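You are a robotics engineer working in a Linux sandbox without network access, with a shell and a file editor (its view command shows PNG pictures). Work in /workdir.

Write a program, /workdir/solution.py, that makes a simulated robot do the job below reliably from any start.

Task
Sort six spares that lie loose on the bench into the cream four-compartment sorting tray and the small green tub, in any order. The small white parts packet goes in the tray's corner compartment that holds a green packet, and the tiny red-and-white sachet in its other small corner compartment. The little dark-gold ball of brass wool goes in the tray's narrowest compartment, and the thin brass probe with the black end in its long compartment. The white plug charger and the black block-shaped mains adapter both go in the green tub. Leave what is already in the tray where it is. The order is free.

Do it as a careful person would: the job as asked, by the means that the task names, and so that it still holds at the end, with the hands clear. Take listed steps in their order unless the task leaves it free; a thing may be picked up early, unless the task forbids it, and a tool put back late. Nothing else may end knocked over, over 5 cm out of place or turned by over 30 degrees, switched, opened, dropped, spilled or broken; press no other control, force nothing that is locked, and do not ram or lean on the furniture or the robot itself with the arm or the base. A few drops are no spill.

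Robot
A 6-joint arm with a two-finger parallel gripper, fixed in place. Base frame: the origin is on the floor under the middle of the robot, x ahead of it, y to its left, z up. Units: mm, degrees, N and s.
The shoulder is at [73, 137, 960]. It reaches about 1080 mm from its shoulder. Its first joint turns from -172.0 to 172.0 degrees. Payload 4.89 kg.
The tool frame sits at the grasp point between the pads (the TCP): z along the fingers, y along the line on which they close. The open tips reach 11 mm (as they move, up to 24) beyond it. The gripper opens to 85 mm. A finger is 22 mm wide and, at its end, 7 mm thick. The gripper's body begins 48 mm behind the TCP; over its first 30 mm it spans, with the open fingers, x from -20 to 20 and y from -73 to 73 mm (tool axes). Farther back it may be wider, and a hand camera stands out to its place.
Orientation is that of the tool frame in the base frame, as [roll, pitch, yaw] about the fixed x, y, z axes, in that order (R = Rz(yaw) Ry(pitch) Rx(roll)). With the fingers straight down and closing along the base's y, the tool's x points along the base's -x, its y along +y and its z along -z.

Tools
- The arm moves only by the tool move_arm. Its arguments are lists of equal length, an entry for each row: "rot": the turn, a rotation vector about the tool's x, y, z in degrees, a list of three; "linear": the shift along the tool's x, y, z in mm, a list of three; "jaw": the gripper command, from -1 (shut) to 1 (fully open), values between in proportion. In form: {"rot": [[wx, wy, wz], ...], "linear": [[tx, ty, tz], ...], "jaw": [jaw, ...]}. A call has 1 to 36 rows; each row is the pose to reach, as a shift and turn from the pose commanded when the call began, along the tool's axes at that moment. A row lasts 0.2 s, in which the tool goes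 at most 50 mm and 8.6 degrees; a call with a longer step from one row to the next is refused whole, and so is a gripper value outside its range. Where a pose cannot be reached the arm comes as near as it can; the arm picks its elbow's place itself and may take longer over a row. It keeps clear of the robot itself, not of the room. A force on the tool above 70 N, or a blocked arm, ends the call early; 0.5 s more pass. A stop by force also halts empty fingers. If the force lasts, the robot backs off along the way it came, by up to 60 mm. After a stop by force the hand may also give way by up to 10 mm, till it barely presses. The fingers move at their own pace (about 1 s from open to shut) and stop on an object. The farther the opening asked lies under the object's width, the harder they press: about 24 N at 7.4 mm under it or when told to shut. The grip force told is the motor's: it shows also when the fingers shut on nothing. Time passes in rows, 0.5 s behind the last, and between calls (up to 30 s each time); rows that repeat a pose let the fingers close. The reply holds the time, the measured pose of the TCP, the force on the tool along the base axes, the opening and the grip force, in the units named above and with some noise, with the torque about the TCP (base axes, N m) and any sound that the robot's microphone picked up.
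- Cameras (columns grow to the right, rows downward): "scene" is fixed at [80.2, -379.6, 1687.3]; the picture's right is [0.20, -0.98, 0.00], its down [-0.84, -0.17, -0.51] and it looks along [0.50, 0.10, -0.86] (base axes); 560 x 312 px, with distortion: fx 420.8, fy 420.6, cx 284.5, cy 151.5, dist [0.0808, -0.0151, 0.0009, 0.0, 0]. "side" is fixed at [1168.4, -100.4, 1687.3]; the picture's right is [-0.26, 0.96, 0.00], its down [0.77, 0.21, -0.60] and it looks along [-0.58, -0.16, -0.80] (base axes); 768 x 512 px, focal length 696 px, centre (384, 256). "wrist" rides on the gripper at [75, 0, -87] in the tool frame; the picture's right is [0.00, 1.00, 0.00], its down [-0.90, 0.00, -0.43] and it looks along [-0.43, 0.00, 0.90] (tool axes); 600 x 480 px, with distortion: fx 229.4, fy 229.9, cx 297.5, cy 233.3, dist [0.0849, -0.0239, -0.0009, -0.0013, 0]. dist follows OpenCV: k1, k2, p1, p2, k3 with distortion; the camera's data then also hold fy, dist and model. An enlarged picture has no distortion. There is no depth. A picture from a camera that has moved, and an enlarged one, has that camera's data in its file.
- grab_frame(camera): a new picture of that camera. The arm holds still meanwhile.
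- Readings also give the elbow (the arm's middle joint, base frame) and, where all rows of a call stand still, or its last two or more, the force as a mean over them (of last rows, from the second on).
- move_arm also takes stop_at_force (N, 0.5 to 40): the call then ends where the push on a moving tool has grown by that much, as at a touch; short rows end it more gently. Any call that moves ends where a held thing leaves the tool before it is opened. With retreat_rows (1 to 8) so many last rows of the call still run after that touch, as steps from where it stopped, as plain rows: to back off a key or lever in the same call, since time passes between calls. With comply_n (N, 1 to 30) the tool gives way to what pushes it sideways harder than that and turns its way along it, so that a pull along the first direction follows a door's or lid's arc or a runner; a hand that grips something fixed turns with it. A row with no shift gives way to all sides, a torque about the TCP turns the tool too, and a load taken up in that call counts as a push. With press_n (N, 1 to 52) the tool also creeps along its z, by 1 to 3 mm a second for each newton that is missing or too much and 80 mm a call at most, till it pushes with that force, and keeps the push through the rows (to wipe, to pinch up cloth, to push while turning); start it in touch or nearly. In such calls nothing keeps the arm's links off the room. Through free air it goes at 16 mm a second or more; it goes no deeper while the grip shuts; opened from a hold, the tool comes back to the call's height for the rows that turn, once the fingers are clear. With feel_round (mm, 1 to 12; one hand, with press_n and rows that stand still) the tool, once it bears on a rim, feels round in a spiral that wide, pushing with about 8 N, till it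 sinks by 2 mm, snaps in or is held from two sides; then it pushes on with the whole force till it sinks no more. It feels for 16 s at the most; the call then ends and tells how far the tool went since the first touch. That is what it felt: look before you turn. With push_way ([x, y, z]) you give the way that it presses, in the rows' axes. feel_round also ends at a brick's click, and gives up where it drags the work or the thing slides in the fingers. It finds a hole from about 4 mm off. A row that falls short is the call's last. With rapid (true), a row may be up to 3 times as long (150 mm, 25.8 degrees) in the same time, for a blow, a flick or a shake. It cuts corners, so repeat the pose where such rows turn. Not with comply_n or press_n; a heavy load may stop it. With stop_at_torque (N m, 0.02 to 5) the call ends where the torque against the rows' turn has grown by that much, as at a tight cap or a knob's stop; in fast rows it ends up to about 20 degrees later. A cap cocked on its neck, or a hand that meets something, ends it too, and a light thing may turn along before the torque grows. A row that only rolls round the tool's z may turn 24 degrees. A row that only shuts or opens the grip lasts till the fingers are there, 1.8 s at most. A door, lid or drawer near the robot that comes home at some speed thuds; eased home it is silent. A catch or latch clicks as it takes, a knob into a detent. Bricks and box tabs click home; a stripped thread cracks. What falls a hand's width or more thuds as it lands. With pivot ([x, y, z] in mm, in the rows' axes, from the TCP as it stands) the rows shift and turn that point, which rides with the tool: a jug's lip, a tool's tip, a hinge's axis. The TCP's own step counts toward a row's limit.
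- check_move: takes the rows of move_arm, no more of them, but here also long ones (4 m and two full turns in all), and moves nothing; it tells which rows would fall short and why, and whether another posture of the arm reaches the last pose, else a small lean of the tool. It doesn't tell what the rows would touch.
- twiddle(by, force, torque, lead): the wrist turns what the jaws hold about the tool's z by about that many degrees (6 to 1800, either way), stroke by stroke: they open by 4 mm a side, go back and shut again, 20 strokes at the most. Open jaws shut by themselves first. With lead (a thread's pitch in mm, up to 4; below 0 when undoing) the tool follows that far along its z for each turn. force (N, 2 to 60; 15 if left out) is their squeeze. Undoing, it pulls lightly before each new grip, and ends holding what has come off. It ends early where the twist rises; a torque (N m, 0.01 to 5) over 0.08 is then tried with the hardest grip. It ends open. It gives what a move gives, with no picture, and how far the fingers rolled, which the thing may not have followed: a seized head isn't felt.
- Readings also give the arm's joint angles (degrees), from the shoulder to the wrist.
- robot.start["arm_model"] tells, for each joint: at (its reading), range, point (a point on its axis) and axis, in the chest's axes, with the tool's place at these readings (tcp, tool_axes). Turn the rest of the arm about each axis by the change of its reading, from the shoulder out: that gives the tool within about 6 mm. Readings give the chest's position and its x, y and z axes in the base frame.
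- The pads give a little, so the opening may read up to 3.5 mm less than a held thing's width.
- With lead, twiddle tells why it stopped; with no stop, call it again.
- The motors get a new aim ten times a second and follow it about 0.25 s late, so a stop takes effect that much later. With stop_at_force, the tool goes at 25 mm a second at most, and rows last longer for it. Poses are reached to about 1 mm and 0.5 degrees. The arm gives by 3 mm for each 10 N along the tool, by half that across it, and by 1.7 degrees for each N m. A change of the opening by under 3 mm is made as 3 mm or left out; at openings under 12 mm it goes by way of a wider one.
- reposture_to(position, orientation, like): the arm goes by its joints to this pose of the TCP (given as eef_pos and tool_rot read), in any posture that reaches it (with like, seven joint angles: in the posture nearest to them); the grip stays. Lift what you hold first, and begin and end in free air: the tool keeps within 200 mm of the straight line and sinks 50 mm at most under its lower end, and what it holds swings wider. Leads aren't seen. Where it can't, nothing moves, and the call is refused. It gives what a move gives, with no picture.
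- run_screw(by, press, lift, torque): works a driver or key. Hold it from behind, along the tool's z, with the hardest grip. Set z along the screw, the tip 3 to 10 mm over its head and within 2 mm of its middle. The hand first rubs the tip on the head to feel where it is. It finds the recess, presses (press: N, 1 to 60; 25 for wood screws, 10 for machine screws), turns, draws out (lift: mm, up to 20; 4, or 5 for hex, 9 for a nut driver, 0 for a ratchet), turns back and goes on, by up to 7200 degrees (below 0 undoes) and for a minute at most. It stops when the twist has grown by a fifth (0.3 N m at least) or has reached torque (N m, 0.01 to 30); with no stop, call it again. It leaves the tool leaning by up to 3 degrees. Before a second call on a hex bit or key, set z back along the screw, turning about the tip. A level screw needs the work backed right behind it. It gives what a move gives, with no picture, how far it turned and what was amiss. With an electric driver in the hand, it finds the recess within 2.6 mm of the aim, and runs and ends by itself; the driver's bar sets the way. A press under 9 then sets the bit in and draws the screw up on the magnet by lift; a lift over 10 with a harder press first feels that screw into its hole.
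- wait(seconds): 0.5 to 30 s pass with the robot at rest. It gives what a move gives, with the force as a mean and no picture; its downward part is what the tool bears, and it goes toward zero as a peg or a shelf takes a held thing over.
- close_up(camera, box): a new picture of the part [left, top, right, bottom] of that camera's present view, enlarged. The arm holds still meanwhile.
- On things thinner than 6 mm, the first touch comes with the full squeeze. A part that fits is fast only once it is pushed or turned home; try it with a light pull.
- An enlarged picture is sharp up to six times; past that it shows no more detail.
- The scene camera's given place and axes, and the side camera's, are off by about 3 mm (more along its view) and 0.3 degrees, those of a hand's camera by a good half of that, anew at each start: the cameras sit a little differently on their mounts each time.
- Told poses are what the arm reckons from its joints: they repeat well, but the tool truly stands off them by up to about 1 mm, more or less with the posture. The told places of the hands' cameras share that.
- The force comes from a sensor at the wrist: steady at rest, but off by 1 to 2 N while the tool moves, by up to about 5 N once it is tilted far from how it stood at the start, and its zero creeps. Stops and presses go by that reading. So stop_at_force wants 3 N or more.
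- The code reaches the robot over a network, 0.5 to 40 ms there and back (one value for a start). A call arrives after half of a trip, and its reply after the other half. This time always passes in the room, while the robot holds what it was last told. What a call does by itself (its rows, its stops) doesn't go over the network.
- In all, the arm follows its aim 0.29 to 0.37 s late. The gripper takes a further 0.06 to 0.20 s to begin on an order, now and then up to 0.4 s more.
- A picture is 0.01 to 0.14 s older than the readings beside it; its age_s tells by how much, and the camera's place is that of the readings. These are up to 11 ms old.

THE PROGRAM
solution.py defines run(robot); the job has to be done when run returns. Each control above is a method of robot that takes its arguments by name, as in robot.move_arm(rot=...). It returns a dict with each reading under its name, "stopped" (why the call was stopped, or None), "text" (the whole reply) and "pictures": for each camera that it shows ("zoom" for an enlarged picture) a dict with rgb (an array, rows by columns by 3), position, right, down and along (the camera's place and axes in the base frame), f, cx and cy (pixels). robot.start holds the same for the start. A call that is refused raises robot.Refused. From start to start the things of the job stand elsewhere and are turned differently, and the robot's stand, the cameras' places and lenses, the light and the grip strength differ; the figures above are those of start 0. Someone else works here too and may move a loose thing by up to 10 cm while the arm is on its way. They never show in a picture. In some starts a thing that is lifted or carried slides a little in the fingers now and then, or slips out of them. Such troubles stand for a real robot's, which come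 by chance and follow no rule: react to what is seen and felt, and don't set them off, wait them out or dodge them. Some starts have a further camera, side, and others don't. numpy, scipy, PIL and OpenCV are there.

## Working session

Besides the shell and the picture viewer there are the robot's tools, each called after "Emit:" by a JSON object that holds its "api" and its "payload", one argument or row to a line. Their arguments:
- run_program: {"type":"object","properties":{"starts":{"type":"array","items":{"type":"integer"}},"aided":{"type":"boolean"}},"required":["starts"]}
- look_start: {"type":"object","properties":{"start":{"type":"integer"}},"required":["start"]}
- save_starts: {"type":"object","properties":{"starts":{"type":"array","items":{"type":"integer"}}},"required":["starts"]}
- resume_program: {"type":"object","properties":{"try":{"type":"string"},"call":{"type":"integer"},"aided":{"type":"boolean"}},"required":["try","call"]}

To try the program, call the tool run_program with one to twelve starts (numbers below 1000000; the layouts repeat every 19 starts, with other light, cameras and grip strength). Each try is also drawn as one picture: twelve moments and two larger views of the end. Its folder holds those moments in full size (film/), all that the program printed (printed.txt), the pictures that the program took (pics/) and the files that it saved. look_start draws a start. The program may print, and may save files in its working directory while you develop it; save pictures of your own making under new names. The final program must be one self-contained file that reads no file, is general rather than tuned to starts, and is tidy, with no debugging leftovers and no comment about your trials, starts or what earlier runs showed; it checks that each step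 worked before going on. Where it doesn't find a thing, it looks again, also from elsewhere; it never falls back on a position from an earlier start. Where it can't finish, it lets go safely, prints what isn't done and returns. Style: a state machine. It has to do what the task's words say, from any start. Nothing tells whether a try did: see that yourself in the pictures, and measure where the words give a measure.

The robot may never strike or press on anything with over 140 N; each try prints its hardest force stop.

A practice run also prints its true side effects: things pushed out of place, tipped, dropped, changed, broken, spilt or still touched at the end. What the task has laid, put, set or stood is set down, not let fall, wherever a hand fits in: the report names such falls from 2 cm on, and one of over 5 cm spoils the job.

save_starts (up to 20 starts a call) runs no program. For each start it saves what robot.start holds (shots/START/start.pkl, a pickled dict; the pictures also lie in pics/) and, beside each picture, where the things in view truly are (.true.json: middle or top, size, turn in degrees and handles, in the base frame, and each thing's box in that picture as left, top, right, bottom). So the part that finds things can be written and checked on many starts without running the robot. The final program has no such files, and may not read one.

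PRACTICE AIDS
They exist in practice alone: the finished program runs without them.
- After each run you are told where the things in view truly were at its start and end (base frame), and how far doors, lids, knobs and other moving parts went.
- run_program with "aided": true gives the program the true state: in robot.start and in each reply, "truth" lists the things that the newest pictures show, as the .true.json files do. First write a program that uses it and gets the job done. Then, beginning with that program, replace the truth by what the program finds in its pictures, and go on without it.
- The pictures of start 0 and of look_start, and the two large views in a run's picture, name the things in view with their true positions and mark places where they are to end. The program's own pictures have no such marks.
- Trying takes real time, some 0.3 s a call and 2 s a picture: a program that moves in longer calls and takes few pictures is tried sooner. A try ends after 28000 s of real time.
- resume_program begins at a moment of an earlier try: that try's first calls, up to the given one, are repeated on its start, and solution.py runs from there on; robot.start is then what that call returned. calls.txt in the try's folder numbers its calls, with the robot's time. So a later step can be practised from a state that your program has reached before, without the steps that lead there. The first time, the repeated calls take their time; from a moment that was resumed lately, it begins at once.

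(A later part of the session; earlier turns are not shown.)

```bash
cd /workdir/dev; cat p3_plan.py p4_arm.py
```

```text
# ---------------------------------------------------------------- the tray and the tub

# The tray's own x runs along its length, and its y toward the three small compartments.
TRAY_INSIDE, TRAY_INSIDE_CORNER = np.array([112.0, 96.0]), 25.0
DIVIDER_HEIGHT = 21.0
DIVIDERS = (((-112, -16.5), (112, -16.5)), ((-29.5, -16.5), (-29.5, 96)), ((26, -16.5), (26, 96)))
COMPARTMENTS = {                                # least x, least y, greatest x, greatest y
    "first corner": (-120, -14, -32, 104),
    "narrow": (-27, -14, 23.5, 104),
    "second corner": (28.5, -14, 120, 104),
    "long": (-120, -104, 120, -19),
}
CELL = 1.5
TRAY_PLAN = grid(np.arange(-123, 123.1, CELL), np.arange(-105, 105.1, CELL))
TUB_INSIDE = np.array([46.5, 33.5])             # half sizes, a little above its floor
CHARGER_TILT = 24.0


def room_in(compartment, points):
    """How far these points of the tray's frame lie inside a compartment's walls."""
    low, high = np.reshape(COMPARTMENTS[compartment], (2, 2))
    return -np.maximum(box_distance(points - (low + high) / 2, (high - low) / 2),
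                       box_distance(points, TRAY_INSIDE, TRAY_INSIDE_CORNER))


def facing_dividers(view, tray):
    """The tray, turned the way round in which its dividers lie where the view shows them."""
    def evidence(turned):
        total = 0.0
        for start, end in np.array(DIVIDERS, float):
            across = np.linspace(-7, 7, 29)[:, None, None] * unit(bearing(end - start) + 90)
            total += line_strength(view, turned, np.linspace(start, end, 40)[4:-4] + across, DIVIDER_HEIGHT)
        return total
    return max(tray, replace(tray, yaw=tray.yaw + 180), key=evidence)


def tray_contents(view, tray):
    """Which cells of the tray's plan are taken, and the compartment for each of its spares."""
    rgb = cv2.GaussianBlur(view.colours(tray, TRAY_PLAN, 4), (0, 0), 0.7)
    warm, yellow = hues(rgb)
    floor = np.max([room_in(name, TRAY_PLAN) for name in COMPARTMENTS], 0) > 2
    off_colour = np.abs(warm - np.median(warm[floor])) + np.abs(yellow - np.median(yellow[floor])) > 0.065
    taken = floor & (off_colour | (rgb[..., 1] < 0.55 * np.median(rgb[floor][:, 1])))
    taken = cv2.morphologyEx(taken.astype(np.uint8), cv2.MORPH_OPEN, np.ones((2, 2), np.uint8)) > 0
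    green = {name: np.sum((warm < -0.3) & (room_in(name, TRAY_PLAN) > 0)) * CELL ** 2
             for name in ("first corner", "second corner")}
    without_green, with_green = sorted(green, key=green.get)
    if green[with_green] < 300:
        return taken, None
    return taken, {"packet": with_green, "sachet": without_green, "ball": "narrow", "probe": "long"}


def footprint(thing):
    """Half the length and width that a thing covers, with its thin ends."""
    ends = {"probe": PROBE_ENDS, "charger": PRONG_LENGTH}.get(thing.name, 0.0)
    return np.array([thing.size[0] / 2 + ends, thing.size[1] / 2])


def free_spot(compartment, taken, thing, grasp):
    """Where in the tray's frame (xy, yaw) the thing and the fingers have the most room."""
    room = room_in(compartment, TRAY_PLAN).astype(np.float32)
    clear = cv2.distanceTransform((~taken | (room < 0)).astype(np.uint8), cv2.DIST_L2, 5) * CELL
    crowding = np.exp(-clear / 3).astype(np.float32)
    stencil = grid(*[np.arange(-36, 37) * CELL] * 2)
    hand_half = np.array([FINGER_WIDTH / 2, (grasp.width + RELEASE_PLAY) / 2 + FINGER_BACK])
    best = np.inf, None, None
    for yaw in np.arange(0, 180, 7.5):
        own = stencil @ axes(yaw).T
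        body = box_distance(own, footprint(thing), KINDS[thing.name].corner) < 0
        hand = box_distance(own, hand_half + [abs(grasp.along), 0]) < 0
        walls = cv2.erode(room, (body | hand).astype(np.uint8), borderValue=-10)
        cost = (np.maximum(2 - walls, 0) + 0.6 * np.exp(-np.maximum(walls, 0) / 4)
                + 2.0 * cv2.filter2D(crowding, -1, body / body.sum())
                + 0.8 * cv2.dilate(crowding, hand.astype(np.uint8))
                + 2.0 * cv2.filter2D(crowding, -1, hand / hand.sum()))
        cell = np.unravel_index(np.argmin(cost), cost.shape)
        if cost[cell] < best[0]:
            best = cost[cell], TRAY_PLAN[cell], float(yaw)
    return best[1:]


# ---------------------------------------------------------------- grasps

FINGER_WIDTH, FINGER_BACK = 22.0, 13.0
RELEASE_PLAY = 4.0      # how much wider than a thing the fingers open to let it go
GRIP_HEIGHT = {"adapter": 8.0, "charger": 8.0, "packet": 3.0, "ball": 2.5, "probe": 0.8, "sachet": 0.6}


def tip_reach(opening):
    """How far the finger tips stand beyond the TCP."""
    return float(np.interp(opening, (0, 12, 25, 40, 55, 70, 85), (23.7, 23.9, 23.6, 22.3, 19.8, 16.0, 10.7)))


@dataclass(frozen=True)
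class Grasp:
    heading: float      # the fingers close across this direction
    along: float        # how far from the thing's middle, along the heading
    width: float
    opening: float
    crosswise: bool     # it spans the thing's length, and so serves only to move it aside
    cost: float


def raised_edges(thing):
    """Points (x, y, z) along the edges of a thing that a finger could strike."""
    length, width, height = thing.size
    kind = KINDS[thing.name]
    rings = [(0.0, height)]
    if kind.taper:
        rings += [(4.5, height), (4.5 + kind.taper / 3, height / 2), (3 + kind.taper, 5)]
    elif thing.name == "probe":
        length += 2 * PROBE_ENDS
    points = [at_height(thing.to_base(rounded_outline(length - 2 * inset, width - 2 * inset,
                                                      max(kind.corner - inset, 0.5), int(length / 3))[0]),
                        thing.base + level).reshape(-1, 3) for inset, level in rings]
    lines = []
    if thing.name == "tray":
        lines = [(start, end, DIVIDER_HEIGHT) for start, end in DIVIDERS]
    elif thing.name == "charger":
        lines = [((length / 2, y), (length / 2 + PRONG_LENGTH, y), height / 2 + 2)
                 for y in (-PRONG_OFFSET - 2, 0, PRONG_OFFSET + 2)]
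    points += [at_height(thing.to_base(np.linspace(start, end, 80)), thing.base + level)
               for start, end, level in lines]
    return np.vstack(points)


def hand_clearance(xy, heading, opening, tips, obstacles):
    """The least level distance from the obstacles to the hand, with its tips at this height."""
    above = obstacles[obstacles[:, 2] > tips]
    rise = above[:, 2] - tips
    half = np.c_[np.interp(rise, (36, 42), (FINGER_WIDTH / 2, 20)),
                 opening / 2 + np.interp(rise, (4, 6, 37, 45, 90), (7.5, FINGER_BACK, FINGER_BACK, 25, 45))]
    return box_distance((above[:, :2] - xy) @ axes(heading).T, half).min(initial=50.0)


def plan_grasp(thing, obstacles):
    """The grasp across the thing that keeps the fingers clear of what stands about it."""
    length, width, _ = thing.size
    if thing.name == "ball":
        ways = [(heading, 21.0, 0.0) for heading in np.arange(0, 180, 15.0)]
    else:
        ways = [(thing.yaw, width, length / 2 - 12)]
        if thing.name != "probe":
            ways.append((thing.yaw + 90, length, 0.0))
    tips = thing.base + GRIP_HEIGHT[thing.name]
    near = obstacles[np.linalg.norm(obstacles[:, :2] - thing.xy, axis=1) < 130]
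    grasps = []
    for (heading, span, spare), share, play in product(ways, (0, -0.5, 0.5, -1, 1), (8, 5, 3)):
        crosswise = span > width
        along = share * spare
        clear = hand_clearance(thing.xy + along * unit(heading), heading, span + 2 * play, tips, near)
        turn = abs(wrap(heading - bearing(thing.xy), 180))
        cost = (2 * max(3 - clear, 0) + 0.05 * max(10 - clear, 0) + 1.5 * abs(share)
                + 0.4 * (8 - play) + 5 * crosswise + 0.001 * turn)
        grasps.append(Grasp(heading, along, span, span + 2 * play, crosswise, cost))
    return min(grasps, key=lambda grasp: grasp.cost)


def open_ground(views, near, obstacles):
    """The nearest place on the bench with room all round it, or None."""
    places = near + grid(*[np.arange(-200, 201, 10)] * 2).reshape(-1, 2)
    disc = np.vstack([radius * unit(np.arange(0, 360, 20.0)) for radius in (15, 35, 55)])
    bare = np.max([bench_share(view, places[:, None] + disc) for view in views], 0) > 0.93
    for place in sorted(places[bare], key=lambda place: np.linalg.norm(place - near)):
        if np.linalg.norm(obstacles[:, :2] - place, axis=1).min(initial=np.inf) > 55:
            return place
    return None


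# ---------------------------------------------------------------- the arm

UPRIGHT = np.zeros(2)
TOUCH = 4.0             # the force at which a guarded move ends


class Slipped(Exception):
    """The held thing has left the fingers."""


class Blocked(Exception):
    """A move that should have been free was stopped."""


def attitude(heading, lean=UPRIGHT):
    """The tool's axes. It points down, tipped toward lean, with its camera behind the heading."""
    turn = (Rotation.from_rotvec([lean[1], -lean[0], 0], degrees=True)
            * Rotation.from_euler("z", heading, degrees=True))
    return turn.as_matrix() @ np.diag([-1.0, 1.0, -1.0])


def wrist_heading(heading, xy, period=360.0):
    """Of the headings that do the same, the one that turns the wrist least at this place."""
    neutral = bearing(xy) - 12
    return neutral + wrap(heading - neutral, period)


class Arm:
    def __init__(self, robot):
        self.robot = robot
        self.reading = robot.start
        self.opening = 85.0
        self.held_width = None

    @property
    def position(self):
        return np.array(self.reading["eef_pos"], float)

    @property
    def axes(self):
        return Rotation.from_euler("xyz", self.reading["tool_rot"], degrees=True).as_matrix()

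    @property
    def gap(self):
        return self.reading["finger_gap"]

    def posture(self):
        """The tool's heading, counted on through the wrist's range, and its lean."""
        along = self.axes[:, 2]
        lean = np.degrees(np.arctan2(np.hypot(*along[:2]), -along[2])) * unit(bearing(along))
        heading = -bearing((attitude(0, lean).T @ self.axes)[:, 0] * [1, 1, 0])
        joints = self.reading["joint angles"]
        rough = joints[0] - joints[-1]
        return rough + wrap(heading - rough), lean

    def rows(self, poses):
        """The rows of a call that lead through these poses (position, axes)."""
        here, now = self.position, self.axes
        return {"rot": [Rotation.from_matrix(now.T @ turn).as_rotvec(degrees=True).tolist() for _, turn in poses],
                "linear": [(now.T @ (position - here)).tolist() for position, _ in poses],
                "jaw": [self.opening / 42.5 - 1] * len(poses)}

    def reaches(self, position, lean=UPRIGHT):
        """Whether the arm gets there without being fully stretched."""
        beyond = position + 10 * np.append(unit(bearing(position)), 0)
        reply = self.robot.check_move(**self.rows([(beyond, attitude(bearing(position), lean))]))
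        return not str(reply.get("would fall short", "")).startswith("row")

    def move(self, position, heading=None, lean=None, opening=None, step=40.0, guarded=False):
        """Moves in a straight line. Tells whether a guarded move ended at a touch."""
        start, (first_heading, first_lean) = self.position, self.posture()
        shift = np.asarray(position, float) - start
        turn = 0.0 if heading is None else heading - first_heading
        tip = UPRIGHT if lean is None else lean - first_lean
        if opening is not None:
            self.opening = float(np.clip(opening, 0, 85))
        count = int(np.ceil(max(np.linalg.norm(shift) / step, (abs(turn) + np.linalg.norm(tip)) / 7, 0.5)))
        for shares in np.array_split(np.arange(1, count + 1) / count, 1 + max(count // 35, int(abs(turn) // 140))):
            poses = [(start + share * shift, attitude(first_heading + share * turn, first_lean + share * tip))
                     for share in np.append(shares, shares[-1])]
            guard = {"stop_at_force": TOUCH} if guarded else {}
            self.reading = self.robot.move_arm(**self.rows(poses), **guard)
            stopped = self.reading["stopped"]
            if self.held_width is not None and (self.gap < 0.4 * self.held_width or "left" in str(stopped)):
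                raise Slipped
            if stopped and guarded:
                return True
            if stopped:
                raise Blocked(stopped)
        return False

    def to_height(self, z, **how):
        return self.move(np.append(self.position[:2], z), **how)

    def travel(self, position, heading, lean=UPRIGHT, opening=None):
        """Goes to a pose in free air, and first straight up if it stands among the things."""
        clear = min(position[2], BENCH + 90)
        if self.position[2] < clear - 2:
            self.to_height(clear)
        self.move(position, heading, lean, opening)

    def settle(self, position, heading, lean=UPRIGHT):
        """Takes out what is left of the error after a long move."""
        if np.linalg.norm(self.position - position) > 1.0:
            self.move(position, heading, lean)

    def lower(self, position, heading, lean, step):
        """Goes down till something is touched. A touch counts when it is felt again in the same place."""
        last_touch = np.inf
        while self.move(position, heading, lean, step=step, guarded=True):
            height = self.position[2]
            if height < position[2] + 6 or last_touch - height < 1.0:
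                return True
            last_touch, step = height, min(step, 1.2)
        return False

    def grip(self, opening):
        """Sets the fingers and waits till they stand."""
        self.held_width = None
        self.opening = float(np.clip(opening, 0, 85))
        for _ in range(3):
            before = self.gap
            self.reading = self.robot.move_arm(**self.rows([(self.position, self.axes)] * 3))
            if abs(self.gap - self.opening) < 1.5 or abs(self.gap - before) < 0.5 or self.reading["finger_force"] > 15:
                break
```

```bash
cd /workdir/dev; cat p5_job.py p6_debug.py; cat build.sh
```

```text
# ---------------------------------------------------------------- the job

CAMERA_BEHIND = 75.0                # the camera rides this far behind the TCP's axis
CLOSE_BOX = [150, 10, 450, 250]     # parts of its picture that the fingers leave free
TRAY_BOX = [120, 0, 480, 250]
TUB_SPARES = ("adapter", "charger")
MOST_TRIES = 7                      # grasps for one spare
MOST_SEARCHES = 6                   # searches for one thing
MOST_STEPS = 400


class State(Enum):
    SURVEY = auto()
    CALIBRATE = auto()
    MAP_TRAY = auto()
    CHOOSE = auto()
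    SEARCH = auto()
    LOOK = auto()
    GRASP = auto()
    CARRY = auto()
    SET_DOWN = auto()
    CHECK = auto()
    MAKE_ROOM = auto()
    RECOVER = auto()
    FINAL_CHECK = auto()
    FINISH = auto()
    DONE = auto()


@dataclass(frozen=True)
class Hold:
    """A thing in the fingers: its middle in the tool's frame, and its yaw from the tool's heading."""
    thing: Thing
    grasp: Grasp
    middle: np.ndarray
    turn: float


class Job:
    """The state machine. Each state is the method of its name, and returns the next state."""

    def __init__(self, robot):
        self.robot = robot
        self.arm = Arm(robot)
        self.white = white_balance(robot.start["pictures"]["wrist"])
        self.camera_shift = np.zeros(3)                 # the camera's mounting error, in the tool's frame
        self.wide_views = []
        self.sightings = {name: [] for name in KINDS}   # where each thing may be, best first
        self.tray = self.tub = None
        self.taken = self.compartment = None            # the tray's full cells; each spare's compartment
        self.sorted = {}                                # the spares that were seen in their places
        self.tries = dict.fromkeys(SPARES, 0)
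        self.searches = dict.fromkeys(KINDS, 0)
        self.last_place = {}
        self.name = self.hold = self.goal = None        # the spare in work, its hold and where it goes

    def run(self):
        state = State.SURVEY
        for _ in range(MOST_STEPS):
            if state in (State.FINISH, State.DONE):
                break
            try:
                state = getattr(self, state.name.lower())()
            except (Slipped, Blocked, self.robot.Refused) as trouble:
                print(f"{state.name}: {type(trouble).__name__} {trouble}")
                state = State.FINISH if state is State.RECOVER else State.RECOVER
        self.finish()

    # -------- looking

    def snap(self, box=None):
        if box is None:
            picture = self.robot.grab_frame(camera="wrist")["pictures"]["wrist"]
        else:
            picture = self.robot.close_up(camera="wrist", box=box)["pictures"]["zoom"]
        return View(picture, self.white, self.arm.axes @ self.camera_shift, self.hold is not None)

    def look_at(self, xy, height, heading, ahead, box=None, lean=UPRIGHT):
        """A view from a height over the bench, with xy so far ahead of the point under the camera."""
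        position = at_height(xy + (CAMERA_BEHIND - ahead) * unit(heading), BENCH + height)
        for _ in range(20):
            if np.hypot(*position[:2]) < 750 or self.arm.reaches(position, lean):
                break
            position[:2] -= 15 * unit(bearing(position))
        self.arm.travel(position, wrist_heading(heading, position), lean, None if self.hold else 85)
        return self.snap(box)

    def wide_look(self, xy, names, height=330, tipped=0.0):
        """Looks over the bench from above a place and notes where the named things may be."""
        outward = bearing(xy)
        view = self.look_at(xy, height, outward, 0, lean=tipped * unit(outward))
        self.wide_views.append(view)
        for name in names:
            found = find(view, name, xy + 80 * unit(outward), 1.35 * height, least=0.5)
            self.sightings[name] = distinct(self.sightings[name] + [t for t in found if self.believable(view, t)])

    def believable(self, view, thing):
        """A thing has bench about it, unless it is seen very clearly near where it last was."""
        ring = thing.xy + (np.hypot(*thing.size[:2]) / 2 + 10) * unit(np.arange(0, 360, 10.0))
        if bench_share(view, ring[None])[0] > 0.35:
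            return True
        return thing.score > 0.85 and np.linalg.norm(thing.xy - self.last_place.get(thing.name, np.inf)) < 130

    def sweep(self, names, shift=0.0):
        """Looks over the bench, fanning out from where the scene camera aims, till all are clearly seen."""
        scene = self.robot.start["pictures"]["scene"]
        aim = scene["position"] + scene["along"] * (BENCH - scene["position"][2]) / scene["along"][2]
        far, near = (690, 10), (480, 0)
        for (radius, tipped), side in ((far, 9), (far, -9), (near, -9), (near, 9), (far, -26), (far, 26),
                                       (near, 30), (near, -30)):
            self.wide_look(radius * unit(bearing(aim) + side + shift), names, tipped=tipped)
            names = [name for name in names if not self.sightings[name] or self.sightings[name][0].score < 0.9]
            if not names:
                break

    def refit(self, view, container, radius=130):
        """The tray or the tub as this view shows it, at or near its known place, or None."""
        found = [fit(view, container, whole=False)]
        if found[0].score < 0.75:
            found = find(view, container.name, container.xy, radius)
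        if not found:
            return None
        return replace(found[0], yaw=container.yaw + wrap(found[0].yaw - container.yaw, 180))

    def view_of(self, container):
        """Looks into the tray or the tub; gives the view and where the container now is (or None)."""
        for attempt in range(3):
            heading = wrist_heading(container.yaw + 90, container.xy, 180)
            if container.name == "tray":
                view = self.look_at(container.xy, 200, heading, 35 + 20 * attempt, TRAY_BOX)
            else:
                view = self.look_at(container.xy, 115, heading, 20 + 15 * attempt, CLOSE_BOX)
            found = self.refit(view, container)
            if found is not None and np.linalg.norm(found.xy - container.xy) < 20:
                return view, found
            if found is None:
                self.sightings[container.name] = []
                self.wide_look(container.xy - 70 * unit(bearing(container.xy) + 60 * (attempt - 1)), [container.name])
                found = next(iter(self.sightings[container.name]), container)
            container = replace(found, yaw=container.yaw + wrap(found.yaw - container.yaw, 180))
        return view, None

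    def inspect(self, name):
        """Measures the container of this spare anew and gives the view into it."""
        container = self.tub if name in TUB_SPARES else self.tray
        view, found = self.view_of(container)
        setattr(self, container.name, found or container)
        return view

    def find_inside(self, view, name, container):
        """The best sighting of a spare in a container, where it may also lie on something, or None."""
        best = None
        for base in (FLOOR, FLOOR + 9, FLOOR + 20):
            for thing in find(view, name, container.xy, np.hypot(*container.size[:2]) / 2, base, least=0.5):
                if self.container_of(thing) is container and (best is None or thing.score > best.score + 0.1):
                    best = thing
            if best is not None and best.score > 0.8:
                break
        return best

    # -------- what is known

    def container_of(self, thing):
        for container in (self.tray, self.tub):
            if box_distance(container.to_own(thing.xy), np.array(container.size[:2]) / 2) < 0:
                return container
        return None

    def in_place(self, thing):
        """Whether a spare lies wholly within the walls that it belongs in."""
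        ends = thing.to_base(np.array([[-0.4, 0], [0, 0], [0.4, 0]]) * thing.size[0])
        if thing.name in TUB_SPARES:
            return box_distance(self.tub.to_own(ends), TUB_INSIDE).max() < 0
        return room_in(self.compartment[thing.name], self.tray.to_own(ends)).min() > 0

    def obstacles(self, but):
        things = [self.tray, self.tub] + [self.sorted.get(name) or next(iter(self.sightings[name]), None)
                                          for name in SPARES if name != but]
        return np.vstack([raised_edges(thing) for thing in things if thing is not None])

    def adapter_side(self):
        """The direction along the tub toward the adapter's end, which is the far one unless it lies otherwise."""
        way = unit(self.tub.yaw)
        adapter = self.sorted.get("adapter")
        toward = self.tub.xy if adapter is None else adapter.xy - self.tub.xy + 3 * unit(bearing(self.tub.xy))
        return way if way @ toward > 0 else -way

    def room_for_charger(self):
        """How far from the tub's middle, toward the adapter's end, the adapter begins."""
        adapter, way = self.sorted.get("adapter"), self.adapter_side()
        if adapter is None:
            return TUB_INSIDE[0]
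        half = np.abs(axes(adapter.yaw) @ way) @ (np.array(adapter.size[:2]) / 2)
        return (adapter.xy - self.tub.xy) @ way - half

    # -------- states: getting to know the bench

    def survey(self):
        if self.arm.position[2] < BENCH + 310:
            self.arm.to_height(BENCH + 310)
        while not (self.sightings["tray"] and self.sightings["tub"]):
            if self.searches["tray"] == 3:
                return State.FINISH
            self.sweep(list(KINDS), shift=(0, 8, -8)[self.searches["tray"]])
            self.searches["tray"] += 1
        self.tray, self.tub = self.sightings["tray"][0], self.sightings["tub"][0]
        return State.CALIBRATE

    def calibrate(self):
        """Finds the camera's mounting error from how the tub seems to move as the hand goes round it."""
        _, tub = self.view_of(self.tub)
        if tub is None:
            self.sightings["tub"] = []
            return State.SURVEY
        for _ in range(2):
            equations, places = [], []
            for turn, ahead in ((-80, 10), (0, 60), (0, 0), (80, 10)):
                view = self.look_at(tub.xy, 125, bearing(tub.xy) + turn, ahead, CLOSE_BOX)
                found = self.refit(view, tub)
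                if found is not None:
                    tub = found
                    slant = (tub.xy - view.position[:2]) / (view.position[2] - BENCH - tub.size[2])
                    equations.append(np.c_[np.eye(2), -np.c_[np.eye(2), slant] @ self.arm.axes])
                    places.append(tub.xy)
            if len(places) == 4:
                matrix, seen = np.vstack(equations), np.concatenate(places)
                answer = np.linalg.lstsq(matrix, seen, rcond=None)[0]
                if np.abs(matrix @ answer - seen).max() < 1.5 and np.abs(answer[2:]).max() < 9:
                    self.camera_shift = self.camera_shift + answer[2:]
                    tub = replace(tub, xy=answer[:2])
                    break
        self.tub = tub
        return State.MAP_TRAY

    def map_tray(self):
        view, tray = self.view_of(self.tray)
        if tray is not None:
            self.tray = facing_dividers(view, tray)
            self.taken, self.compartment = tray_contents(view, self.tray)
        if self.compartment is None:
            self.sightings["tray"] = []
            return State.SURVEY
        return State.CHOOSE

    # -------- states: one spare

    def choose(self):
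        """Takes the spare that lies freest. The adapter goes into the tub before the charger."""
        left = [name for name in SPARES if name not in self.sorted and self.tries[name] < MOST_TRIES
                and (self.sightings[name] or self.searches[name] < MOST_SEARCHES)]
        if not left:
            return State.FINAL_CHECK
        unseen = [name for name in left if not self.sightings[name] and self.searches[name] < 3]
        if "adapter" in left and "charger" in left:
            left.remove("charger")
        seen = [name for name in left if self.sightings[name]]
        if unseen or not seen:
            self.name = (unseen or left)[0]
            return State.SEARCH
        self.name = min(seen, key=lambda name: int(plan_grasp(self.sightings[name][0], self.obstacles(name)).cost)
                        + self.tries[name] // 2)
        return State.LOOK

    def search(self):
        """Looks for a spare about its last place, in the containers, and then all over the bench."""
        name, round_ = self.name, self.searches[self.name]
        self.searches[name] += 1
        if name in self.last_place:
            place = self.last_place[name]
            for side in (90, -90):
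                stand = place - 50 * unit(bearing(place)) + 50 * unit(bearing(place) + side + 50 * round_)
                self.wide_look(stand, [name], height=220)
                if self.sightings[name] and self.sightings[name][0].score > 0.8:
                    return State.CHOOSE
        for spare in sorted(("adapter", "probe"), key=lambda spare: (spare in TUB_SPARES) != (name in TUB_SPARES)):
            view = self.inspect(spare)
            thing = self.find_inside(view, name, self.tub if spare in TUB_SPARES else self.tray)
            if thing is not None:
                self.sightings[name] = [thing]
                return State.CHOOSE
        self.sweep([name], shift=(4, -4, 0)[round_ % 3])
        return State.CHOOSE

    def look(self):
        """Measures the chosen spare from close by, in the hand's shade where the bench does not glare."""
        name = self.name
        guess = self.sightings[name][0]
        self.last_place.setdefault(name, guess.xy)
        for turn, ahead in ((0, 35), (0, 55), (70, 35), (-70, 20)):
            heading = bearing(guess.xy) if name == "ball" else wrist_heading(guess.yaw, guess.xy, 180)
            view = self.look_at(guess.xy, 92, heading + turn, ahead, CLOSE_BOX)
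            container = self.container_of(guess)
            found = [self.find_inside(view, name, container)] if container else find(view, name, guess.xy, 110, least=0.7)
            if not found or found[0] is None:
                continue
            thing, moved = found[0], np.linalg.norm(found[0].xy - guess.xy)
            guess = thing
            if moved > 25:
                continue
            self.sightings[name], self.last_place[name] = [thing], thing.xy
            if self.in_place(thing):
                return State.CHECK
            self.note_neighbours(view, thing)
            return State.GRASP
        self.sightings[name] = self.sightings[name][1:]
        return State.CHOOSE

    def note_neighbours(self, view, thing):
        for name in SPARES:
            if name != thing.name and name not in self.sorted:
                found = find(view, name, thing.xy, 100, least=0.85)
                if found and self.container_of(found[0]) is None:
                    self.sightings[name] = found[:1]
< truncated lines 314-326 >
...H + 75), heading, lean)
        thin = GRIP_HEIGHT[name] < 2
        touched = arm.lower(at_height(xy, low + 5), heading, lean, step=3.5)
        if not touched:
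            touched = arm.lower(at_height(xy, low - 3 * thin), heading, lean, step=1.2)
        tips = arm.position[2] - tip_reach(grasp.opening)
        if touched and tips > thing.base + 0.5 * thing.size[2]:
            print(f"a finger came down on something beside the {name}")
            arm.to_height(BENCH + 90)
            return State.CHOOSE
        if touched:
            arm.to_height(arm.position[2] + tip_reach(grasp.width) - tip_reach(grasp.opening) + 0.5)
        arm.grip(0)
        if not grasp.width - 5 < arm.gap < grasp.width + 3:
            print(f"the fingers shut to {arm.gap:.1f} mm, not on the {name}")
            arm.grip(max(grasp.opening, arm.gap + 6))
            arm.to_height(BENCH + 90)
            return State.CHOOSE
        middle = arm.axes.T @ (at_height(thing.xy, thing.base + thing.size[2] / 2) - arm.position)
        turn = 0.0 if name == "ball" else wrap(thing.yaw - heading)
        self.hold = Hold(thing, grasp, middle * [1, 0, 1], turn)
        arm.held_width = grasp.width
        self.sightings[name] = []
        return State.CARRY

    def lean_for(self, position):
        """The least outward lean with which the hand reaches a place."""
        for tipped in range(0, 21, 3):
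            lean = tipped * unit(bearing(position))
            if np.hypot(*position[:2]) < 800 or self.arm.reaches(position, lean):
                break
        return lean

    def plan_goal(self):
        """Where the held spare is to lie: its middle's xy, the tool's heading and lean, and the floor."""
        hold, name, lean = self.hold, self.name, UPRIGHT
        if hold.grasp.crosswise:
            xy = open_ground(self.wide_views, hold.thing.xy, self.obstacles(name))
            return (hold.thing.xy if xy is None else xy), self.arm.posture()[0], lean, BENCH
        if name == "adapter":
            way = self.adapter_side()
            xy = self.tub.xy + 9 * way
            heading = wrist_heading(bearing(way) + 90, xy, 180)
        elif name == "charger":
            # The tub is too short for both to lie flat, so the prongs go up on to the adapter.
            way, free = self.adapter_side(), self.room_for_charger()
            xy = self.tub.xy + way * min((free - TUB_INSIDE[0]) / 2, -9)
            heading = wrist_heading(bearing(way) - hold.turn, xy)
            lean = way * np.interp(free, (-10, 3, 25, 30), (55, CHARGER_TILT, CHARGER_TILT, 0))
        else:
            spot, yaw = free_spot(self.compartment[name], self.taken, hold.thing, hold.grasp)
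            xy = self.tray.to_base(spot)
            heading = wrist_heading(self.tray.yaw + yaw, xy, 180)
            lean = self.lean_for(at_height(xy, BENCH + 70))
        return xy, heading, lean, FLOOR

    def tool_position(self, xy, bottom, heading, lean):
        """Where the TCP is when the held thing's middle is over xy and its lowest point at this height."""
        turn, (length, width, height) = attitude(heading, lean), self.hold.thing.size
        core = np.array([length, width, height]) / 2 - min(KINDS[self.name].bevel, height / 2)
        if self.hold.grasp.crosswise:
            core = core[[1, 0, 2]]
        drop = np.abs(turn[2]) @ core + min(KINDS[self.name].bevel, height / 2)
        return at_height(xy, bottom + drop) - turn @ self.hold.middle

    def carry(self):
        """Carries the spare low over the bench to the container, and makes sure of where that stands."""
        arm, name = self.arm, self.name
        xy, heading, lean, floor = self.plan_goal()
        start = self.hold.thing.xy
        gate = xy
        if floor == FLOOR and name not in TUB_SPARES:
            along = np.clip(self.tray.to_own(xy)[0], -75, 65)
            gate = self.tray.to_base([along, self.tray.size[1] / 2 + 45])
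            if self.container_of(self.hold.thing) is self.tray:
                gate = start
        route = np.linspace(start, gate, 30)
        over_tub = box_distance(self.tub.to_own(route), np.array(self.tub.size[:2]) / 2).min() < 60
        bottom = BENCH + (49 if over_tub else 38)
        arm.to_height(arm.position[2] + bottom - self.hold.thing.base, step=20)
        if gate is not xy:
            arm.move(self.tool_position(gate, bottom, heading, UPRIGHT), heading, UPRIGHT, step=30)
            bottom = BENCH + 38
        level = UPRIGHT if name == "charger" else lean
        arm.move(self.tool_position(xy, bottom, heading, level), heading, level, step=30)
        if floor == FLOOR:
            container = self.tub if name in TUB_SPARES else self.tray
            seen = fit(self.snap(), container, whole=False)
            if seen.score < 0.6 or np.linalg.norm(seen.xy - container.xy) > 5:
                self.inspect(name)
                now = self.tub if name in TUB_SPARES else self.tray
                if name == "charger" and "adapter" in self.sorted:
                    adapter = self.sorted["adapter"]
                    self.sorted["adapter"] = replace(adapter, xy=now.to_base(container.to_own(adapter.xy)),
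                                                     yaw=adapter.yaw + now.yaw - container.yaw)
                xy, heading, lean, floor = self.plan_goal()
                arm.move(self.tool_position(xy, BENCH + 49, heading, lean), heading, lean, step=30)
        self.goal = xy, heading, lean, floor
        return State.SET_DOWN

    def set_down(self):
        """Lowers the spare till it rests, lets it go and draws the hand back."""
        arm = self.arm
        xy, heading, lean, floor = self.goal
        above = self.tool_position(xy, floor + (42 if self.name in TUB_SPARES else 32), heading, lean)
        rest = self.tool_position(xy, floor, heading, lean)
        arm.move(above, heading, lean)
        arm.settle(above, heading, lean)
        if not arm.lower(rest + [0, 0, 8], heading, lean, step=3.0):
            arm.lower(rest - [0, 0, 4], heading, lean, step=1.0)
        if arm.position[2] > rest[2] + 16 and self.tries[self.name] < MOST_TRIES:
            print(f"the {self.name} met something on its way down")
            self.tries[self.name] += 1
            arm.move(above)
            if floor == FLOOR:
                self.inspect(self.name)
            self.goal = self.plan_goal()
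            return State.SET_DOWN
        self.let_go()
        if floor == BENCH:
            self.sightings[self.name] = [replace(self.released, xy=xy, base=BENCH)]
            return State.LOOK
        return State.CHECK

    def let_go(self):
        arm = self.arm
        self.last_place[self.name] = arm.position[:2]
        arm.grip(max(self.hold.grasp.width + RELEASE_PLAY, 14))
        self.released, self.hold = self.hold.thing, None
        arm.move(arm.position - 45 * arm.axes[:, 2], step=8)

    def check(self):
        """Looks whether the spare lies in its place."""
        name = self.name
        for _ in range(2):
            view = self.inspect(name)
            thing = self.find_inside(view, name, self.tub if name in TUB_SPARES else self.tray)
            if thing is not None:
                break
        if thing is None or not self.in_place(thing):
            print(f"the {name} is not seen in its place")
            self.tries[name] += thing is None
            self.sightings[name] = [] if thing is None else [thing]
            return State.CHOOSE
        self.sorted[name], self.sightings[name] = thing, []
        if name == "adapter" and "charger" not in self.sorted and self.tries[name] < MOST_TRIES:
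            far_end = self.room_for_charger() + 2 * np.abs(axes(thing.yaw) @ self.adapter_side()) @ footprint(thing)
            if far_end < TUB_INSIDE[0] - 4:
                return State.MAKE_ROOM
        return State.CHOOSE

    def make_room(self):
        """Slides the adapter to the tub's end with the shut fingers."""
        arm, adapter, way = self.arm, self.sorted["adapter"], self.adapter_side()
        self.tries["adapter"] += 1
        face = self.room_for_charger()
        depth = 2 * np.abs(axes(adapter.yaw) @ way) @ footprint(adapter)
        across = np.clip((adapter.xy - self.tub.xy) @ unit(bearing(way) + 90), -12, 12) * unit(bearing(way) + 90)
        begin = self.tub.xy + across + way * max(face - FINGER_BACK - 5, FINGER_BACK + 2 - TUB_INSIDE[0])
        end = self.tub.xy + across + way * (TUB_INSIDE[0] - depth - FINGER_BACK)
        heading, low = wrist_heading(bearing(way) + 90, begin, 180), FLOOR + 4 + tip_reach(0)
        arm.travel(at_height(begin, BENCH + 75), heading, opening=0)
        arm.grip(0)
        if not arm.lower(at_height(begin, low), heading, UPRIGHT, step=3.5):
            arm.move(at_height(end, low), heading, UPRIGHT, step=1.5, guarded=True)
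            arm.move(arm.position - np.append(4 * way, 0))
        arm.to_height(BENCH + 90, step=15)
        del self.sorted["adapter"]
        return State.CHECK

    # -------- states: trouble and the end

    def recover(self):
        """After a slip or a stopped move: lays down what is still held, and rises to look again."""
        arm = self.arm
        if self.hold is not None:
            arm.held_width = None
            if arm.gap > self.hold.grasp.width - 5:
                self.lay_down()
            else:
                self.last_place[self.name], self.hold = arm.position[:2], None
            self.searches[self.name] = 0
        arm.to_height(max(arm.position[2] + 10, BENCH + 100), step=15)
        return State.CHOOSE if self.compartment else State.SURVEY

    def lay_down(self):
        """Puts the held spare back where it was taken from."""
        arm, thing = self.arm, self.hold.thing
        heading = wrist_heading(thing.yaw - self.hold.turn, thing.xy)
        arm.travel(self.tool_position(thing.xy, BENCH + 60, heading, UPRIGHT), heading)
        arm.lower(self.tool_position(thing.xy, BENCH - 3, heading, UPRIGHT), heading, UPRIGHT, step=1.5)
        self.let_go()

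    def final_check(self):
        """Looks once more whether all that was sorted still lies in its place."""
        missing = []
        for names in (TUB_SPARES, tuple(self.compartment)):
            view = self.inspect(names[0])
            for name in (name for name in names if name in self.sorted):
                thing = self.find_inside(view, name, self.tub if name in TUB_SPARES else self.tray)
                if thing is None or not self.in_place(thing):
                    missing.append(name)
        for name in missing:
            self.sightings[name] = [self.sorted.pop(name)]
            self.tries[name] += 1
        return State.CHOOSE if missing else State.FINISH

    def finish(self):
        try:
            if self.hold is not None:
                self.arm.held_width = None
                self.lay_down()
            if self.arm.position[2] < BENCH + 150:
                self.arm.to_height(BENCH + 150)
        except (Blocked, self.robot.Refused) as trouble:
            print(f"could not draw back: {trouble}")
        left = [name for name in SPARES if name not in self.sorted]
        print(f"not done: {', '.join(left)}" if left else "all six spares are sorted")


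def run(robot):
    Job(robot).run()


# ---- development wrapper
import pickle, time, traceback
_TN={'charger':'plug charger','adapter':'mains adapter','probe':'brass probe','ball':'brass wool ball','sachet':'paste sachet','packet':'narrow parts packet'}
class _Spy:
    def __init__(s,r): s.r=r; s.start=r.start; s.Refused=r.Refused; s.T={t['name']:t for t in r.start.get('truth',[])}; s.lines=[]; s.pics=[]; s.job=None; s.state=''; s.n=0
    def __getattr__(s,name):
        def call(**k):
            r=getattr(s.r,name)(**k); s.n+=1
            s.T.update({t['name']:t for t in r.get('truth',[])})
            j=s.job
            if name=='move_arm':
                t=s.T.get(_TN.get(j.name),{}); rel=''
                if t and j.hold is not None:
                    R=Rotation.from_euler('xyz',r['tool_rot'],degrees=True).as_matrix(); rel=' inhand %s tilt %s'%((R.T@(np.array(t['centre'])-r['eef_pos'])).round(0),t['tilt'])
                s.lines.append('  %d t%.0f mv%d%s %s g%.1f F%s%s %s'%(s.n,r['clock'],len(k['jaw']),'G' if 'stop_at_force' in k else '',r['eef_pos'],r['finger_gap'],r['ft_force'],rel,(r['stopped'] or '')[:110]+' '+str({a:b for a,b in r.items() if 'sound' in a or 'hear' in a} or '')))
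            elif name=='check_move': s.lines.append('  %d check %s'%(s.n,r['text'][:70]))
            else:
                p=dict(list(r['pictures'].values())[0]); p['rgb']=cv2.imencode('.png',p['rgb'])[1]
                s.pics.append(dict(n=s.n,state=s.state,name=j.name,pic=p,truth=dict(s.T),pose=(j.arm.position,j.arm.axes),shift=j.arm.axes@j.camera_shift,hold=j.hold is not None,white=j.white))
                s.lines.append('  %d pic %d'%(s.n,len(s.pics)-1))
            return r
        return call
def _f(t): return None if t is None else '%s(%.1f,%.1f,y%.0f,h%d,b%d,s%.2f)'%(t.name,*t.xy,t.yaw,t.size[2],t.base,t.score)
def run(robot):
    global print
    spy=_Spy(robot); job=Job(spy); spy.job=job; real=print
    def say(*a): spy.lines.append('!! '+' '.join(map(str,a)))
    print=say
    def hook(name):
        f=getattr(job,name)
        def g():
            spy.state=name; t0=time.process_time(); spy.lines.append('%s %s'%(name.upper(),job.name))
            r=f(); x=''
            if name=='survey': x=' '.join(' '.join(map(_f,v)) or n+':none' for n,v in job.sightings.items())
            if name=='calibrate': x='%s %s'%(job.camera_shift.round(1),_f(job.tub))
            if name=='map_tray': x='%s %s'%(_f(job.tray),job.compartment)
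            if name in('look','search'): t=spy.T.get(_TN[job.name],{}); x='%s true %s %s'%([_f(t) for t in job.sightings[job.name]],t.get('centre'),t.get('yaw'))
            if name=='grasp' and job.hold: g_=job.hold.grasp; x='along %.0f open %.0f cross %s cost %.1f mid %s'%(g_.along,g_.opening,g_.crosswise,g_.cost,job.hold.middle.round(1))
            if name=='carry': x=str([np.round(v,1) for v in job.goal])
            if name=='check': t=spy.T.get(_TN[job.name],{}); x='%s true %s %s t%s; %s %s'%(_f(job.sorted.get(job.name)),t.get('centre'),t.get('yaw'),t.get('tilt'),_f(job.tub),_f(job.tray))
            if x: spy.lines.append('=> %s [cpu %.1f]'%(x,time.process_time()-t0))
            return r
        setattr(job,name,g)
    for st in State:
        if hasattr(job,st.name.lower()): hook(st.name.lower())
    try: job.run()
    except Exception: say(traceback.format_exc())
    print=real
    open('trace.txt','w').write('\n'.join(spy.lines)+'\n'); pickle.dump(spy.pics,open('pics.pkl','wb'))
    print('; '.join(l[3:] for l in spy.lines if l.startswith('!!'))[-700:])
#!/bin/bash
cd /workdir/dev; cat p1_head.py p2_see.py p3_plan.py p4_arm.py p5_job.py > ../solution.py
[ "$1" = debug ] && cat p6_debug.py >> ../solution.py
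python3 -m py_compile ../solution.py && rm -rf ../__pycache__
```

```bash
cd /workdir/dev; sed -n 308,332p p5_job.py; ls . ../runs ..
```

```text
    def note_neighbours(self, view, thing):
        for name in SPARES:
            if name != thing.name and name not in self.sorted:
                found = find(view, name, thing.xy, 100, least=0.85)
                if found and self.container_of(found[0]) is None:
                    self.sightings[name] = found[:1]

    def grasp(self):
        arm, name = self.arm, self.name
        thing = self.sightings[name][0]
        self.tries[name] += 1
        grasp = plan_grasp(thing, self.obstacles(name))
        xy = thing.xy + grasp.along * unit(grasp.heading)
        heading = wrist_heading(grasp.heading, xy, 180)
        low = thing.base + GRIP_HEIGHT[name] + tip_reach(grasp.width)
        lean = self.lean_for(at_height(xy, BENCH + 75))
        xy = xy - np.radians(lean) * 20
        arm.move(at_height(xy, BENCH + 75), heading, lean, grasp.opening)
        arm.settle(at_height(xy, BENCH + 75), heading, lean)
        thin = GRIP_HEIGHT[name] < 2
        touched = arm.lower(at_height(xy, low + 5), heading, lean, step=3.5)
        if not touched:
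            touched = arm.lower(at_height(xy, low - 3 * thin), heading, lean, step=1.2)
        tips = arm.position[2] - tip_reach(grasp.opening)
        if touched and tips > thing.base + 0.5 * thing.size[2]:
.:
arm.py
build.sh
calib.py
data.py
lib0.py
mont.py
p1_head.py
p2_see.py
p3_plan.py
p4_arm.py
p5_job.py
p6_debug.py
t_see.py
t_tray.py
vis0.py

..:
dev
pics
runs
shots
solution.py
start0
tr.py

../runs:
002_start0
003_start20
003_start22
003_start23
003_start26
003_start27
003_start33
004_start0
```

Emit:
{"api": "run_program", "payload": {
  "starts": [0],
  "aided": true
}}

```text
start 0: the program ran to its end; ended at 367 s after 240 calls; force stops 0; side effects: none; picture: runs/005_start0/film.png
truly, at the start (base frame, mm): plug charger middle [569.0, -257.0, 762.0], turned 151.0 degrees; green tub top [813.0, -106.0, 752.0], turned -135.0 degrees; mains adapter middle [489.0, -175.0, 763.0], turned -136.0 degrees; brass wool ball middle [474.0, -274.0, 760.0], turned -133.0 degrees; front middle compartment top [696.0, -500.0, 752.0], turned -144.0 degrees; brass probe middle [690.0, -209.0, 754.0], turned -135.0 degrees; long back compartment top [755.0, -577.0, 752.0], turned -144.0 degrees; paste sachet middle [472.0, -337.0, 752.0], turned 29.0 degrees; front left compartment top [753.0, -458.0, 752.0], turned -144.0 degrees; narrow parts packet middle [402.0, -299.0, 759.0], turned -9.0 degrees; front right compartment top [640.0, -541.0, 752.0], turned -144.0 degrees; good parts tub middle [813.0, -106.0, 770.0], turned -135.0 degrees
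truly, at the end (base frame, mm): plug charger middle [806.0, -113.0, 773.0], turned 45.0 degrees; green tub top [813.0, -106.0, 752.0], turned -135.0 degrees; mains adapter middle [833.0, -86.0, 765.0], turned 135.0 degrees; brass wool ball middle [678.0, -486.0, 763.0], turned -68.0 degrees; front middle compartment top [696.0, -501.0, 752.0], turned -144.0 degrees; brass probe middle [719.0, -599.0, 756.0], turned -84.0 degrees; long back compartment top [755.0, -578.0, 752.0], turned -144.0 degrees; paste sachet middle [540.0, -471.0, 752.0], turned 4.0 degrees; front left compartment top [754.0, -459.0, 752.0], turned -144.0 degrees; narrow parts packet middle [626.0, -527.0, 761.0], turned -54.0 degrees; front right compartment top [640.0, -541.0, 752.0], turned -144.0 degrees; charging board middle [751.0, -579.0, 755.0], turned -125.0 degrees; sorting tray middle [722.0, -532.0, 762.0], turned -144.0 degrees; charging board middle [765.0, -574.0, 753.0], turned -52.0 degrees; camera cover middle [721.0, -523.0, 755.0], turned -53.0 degrees; camera cover middle [717.0, -522.0, 753.0], turned -46.0 degrees
truly, parts that move: carton lid turns from 0 (shut) to 200 (open) degrees: 187.2 at the start, 187.2 to 187.2 on the way, 187.2 at the end; top storage box front latch turns from 0 (shut) to 80 (open) degrees: 0 at the start, 0 to 0 on the way, 0 at the end; middle storage box front latch turns from 0 (shut) to 80 (open) degrees: 0 at the start, 0 to 0 on the way, 0 at the end; bottom storage box front latch turns from 0 (shut) to 80 (open) degrees: 0 at the start, 0 to 0 on the way, 0 at the end; separator power switch turns from -12 (shut) to 12 (open) degrees: -12 at the start, -12 to -12 on the way, -12 at the end; middle storage box lid turns from 0 (shut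) to 170 (open) degrees: -0 at the start, -0 to -0 on the way, -0 at the end; temperature up key slides from 0 (shut) to 2 (open) mm: -0 at the start, -0 to -0 on the way, -0 at the end; temperature down key slides from 0 (shut) to 2 (open) mm: -0 at the start, -0 to -0 on the way, -0 at the end
CARRY: Slipped ; CARRY: Slipped ; CARRY: Slipped ; CARRY: Slipped ; CARRY: Slipped ; CARRY: Slipped ; CARRY: Slipped ; not done: sachet
```

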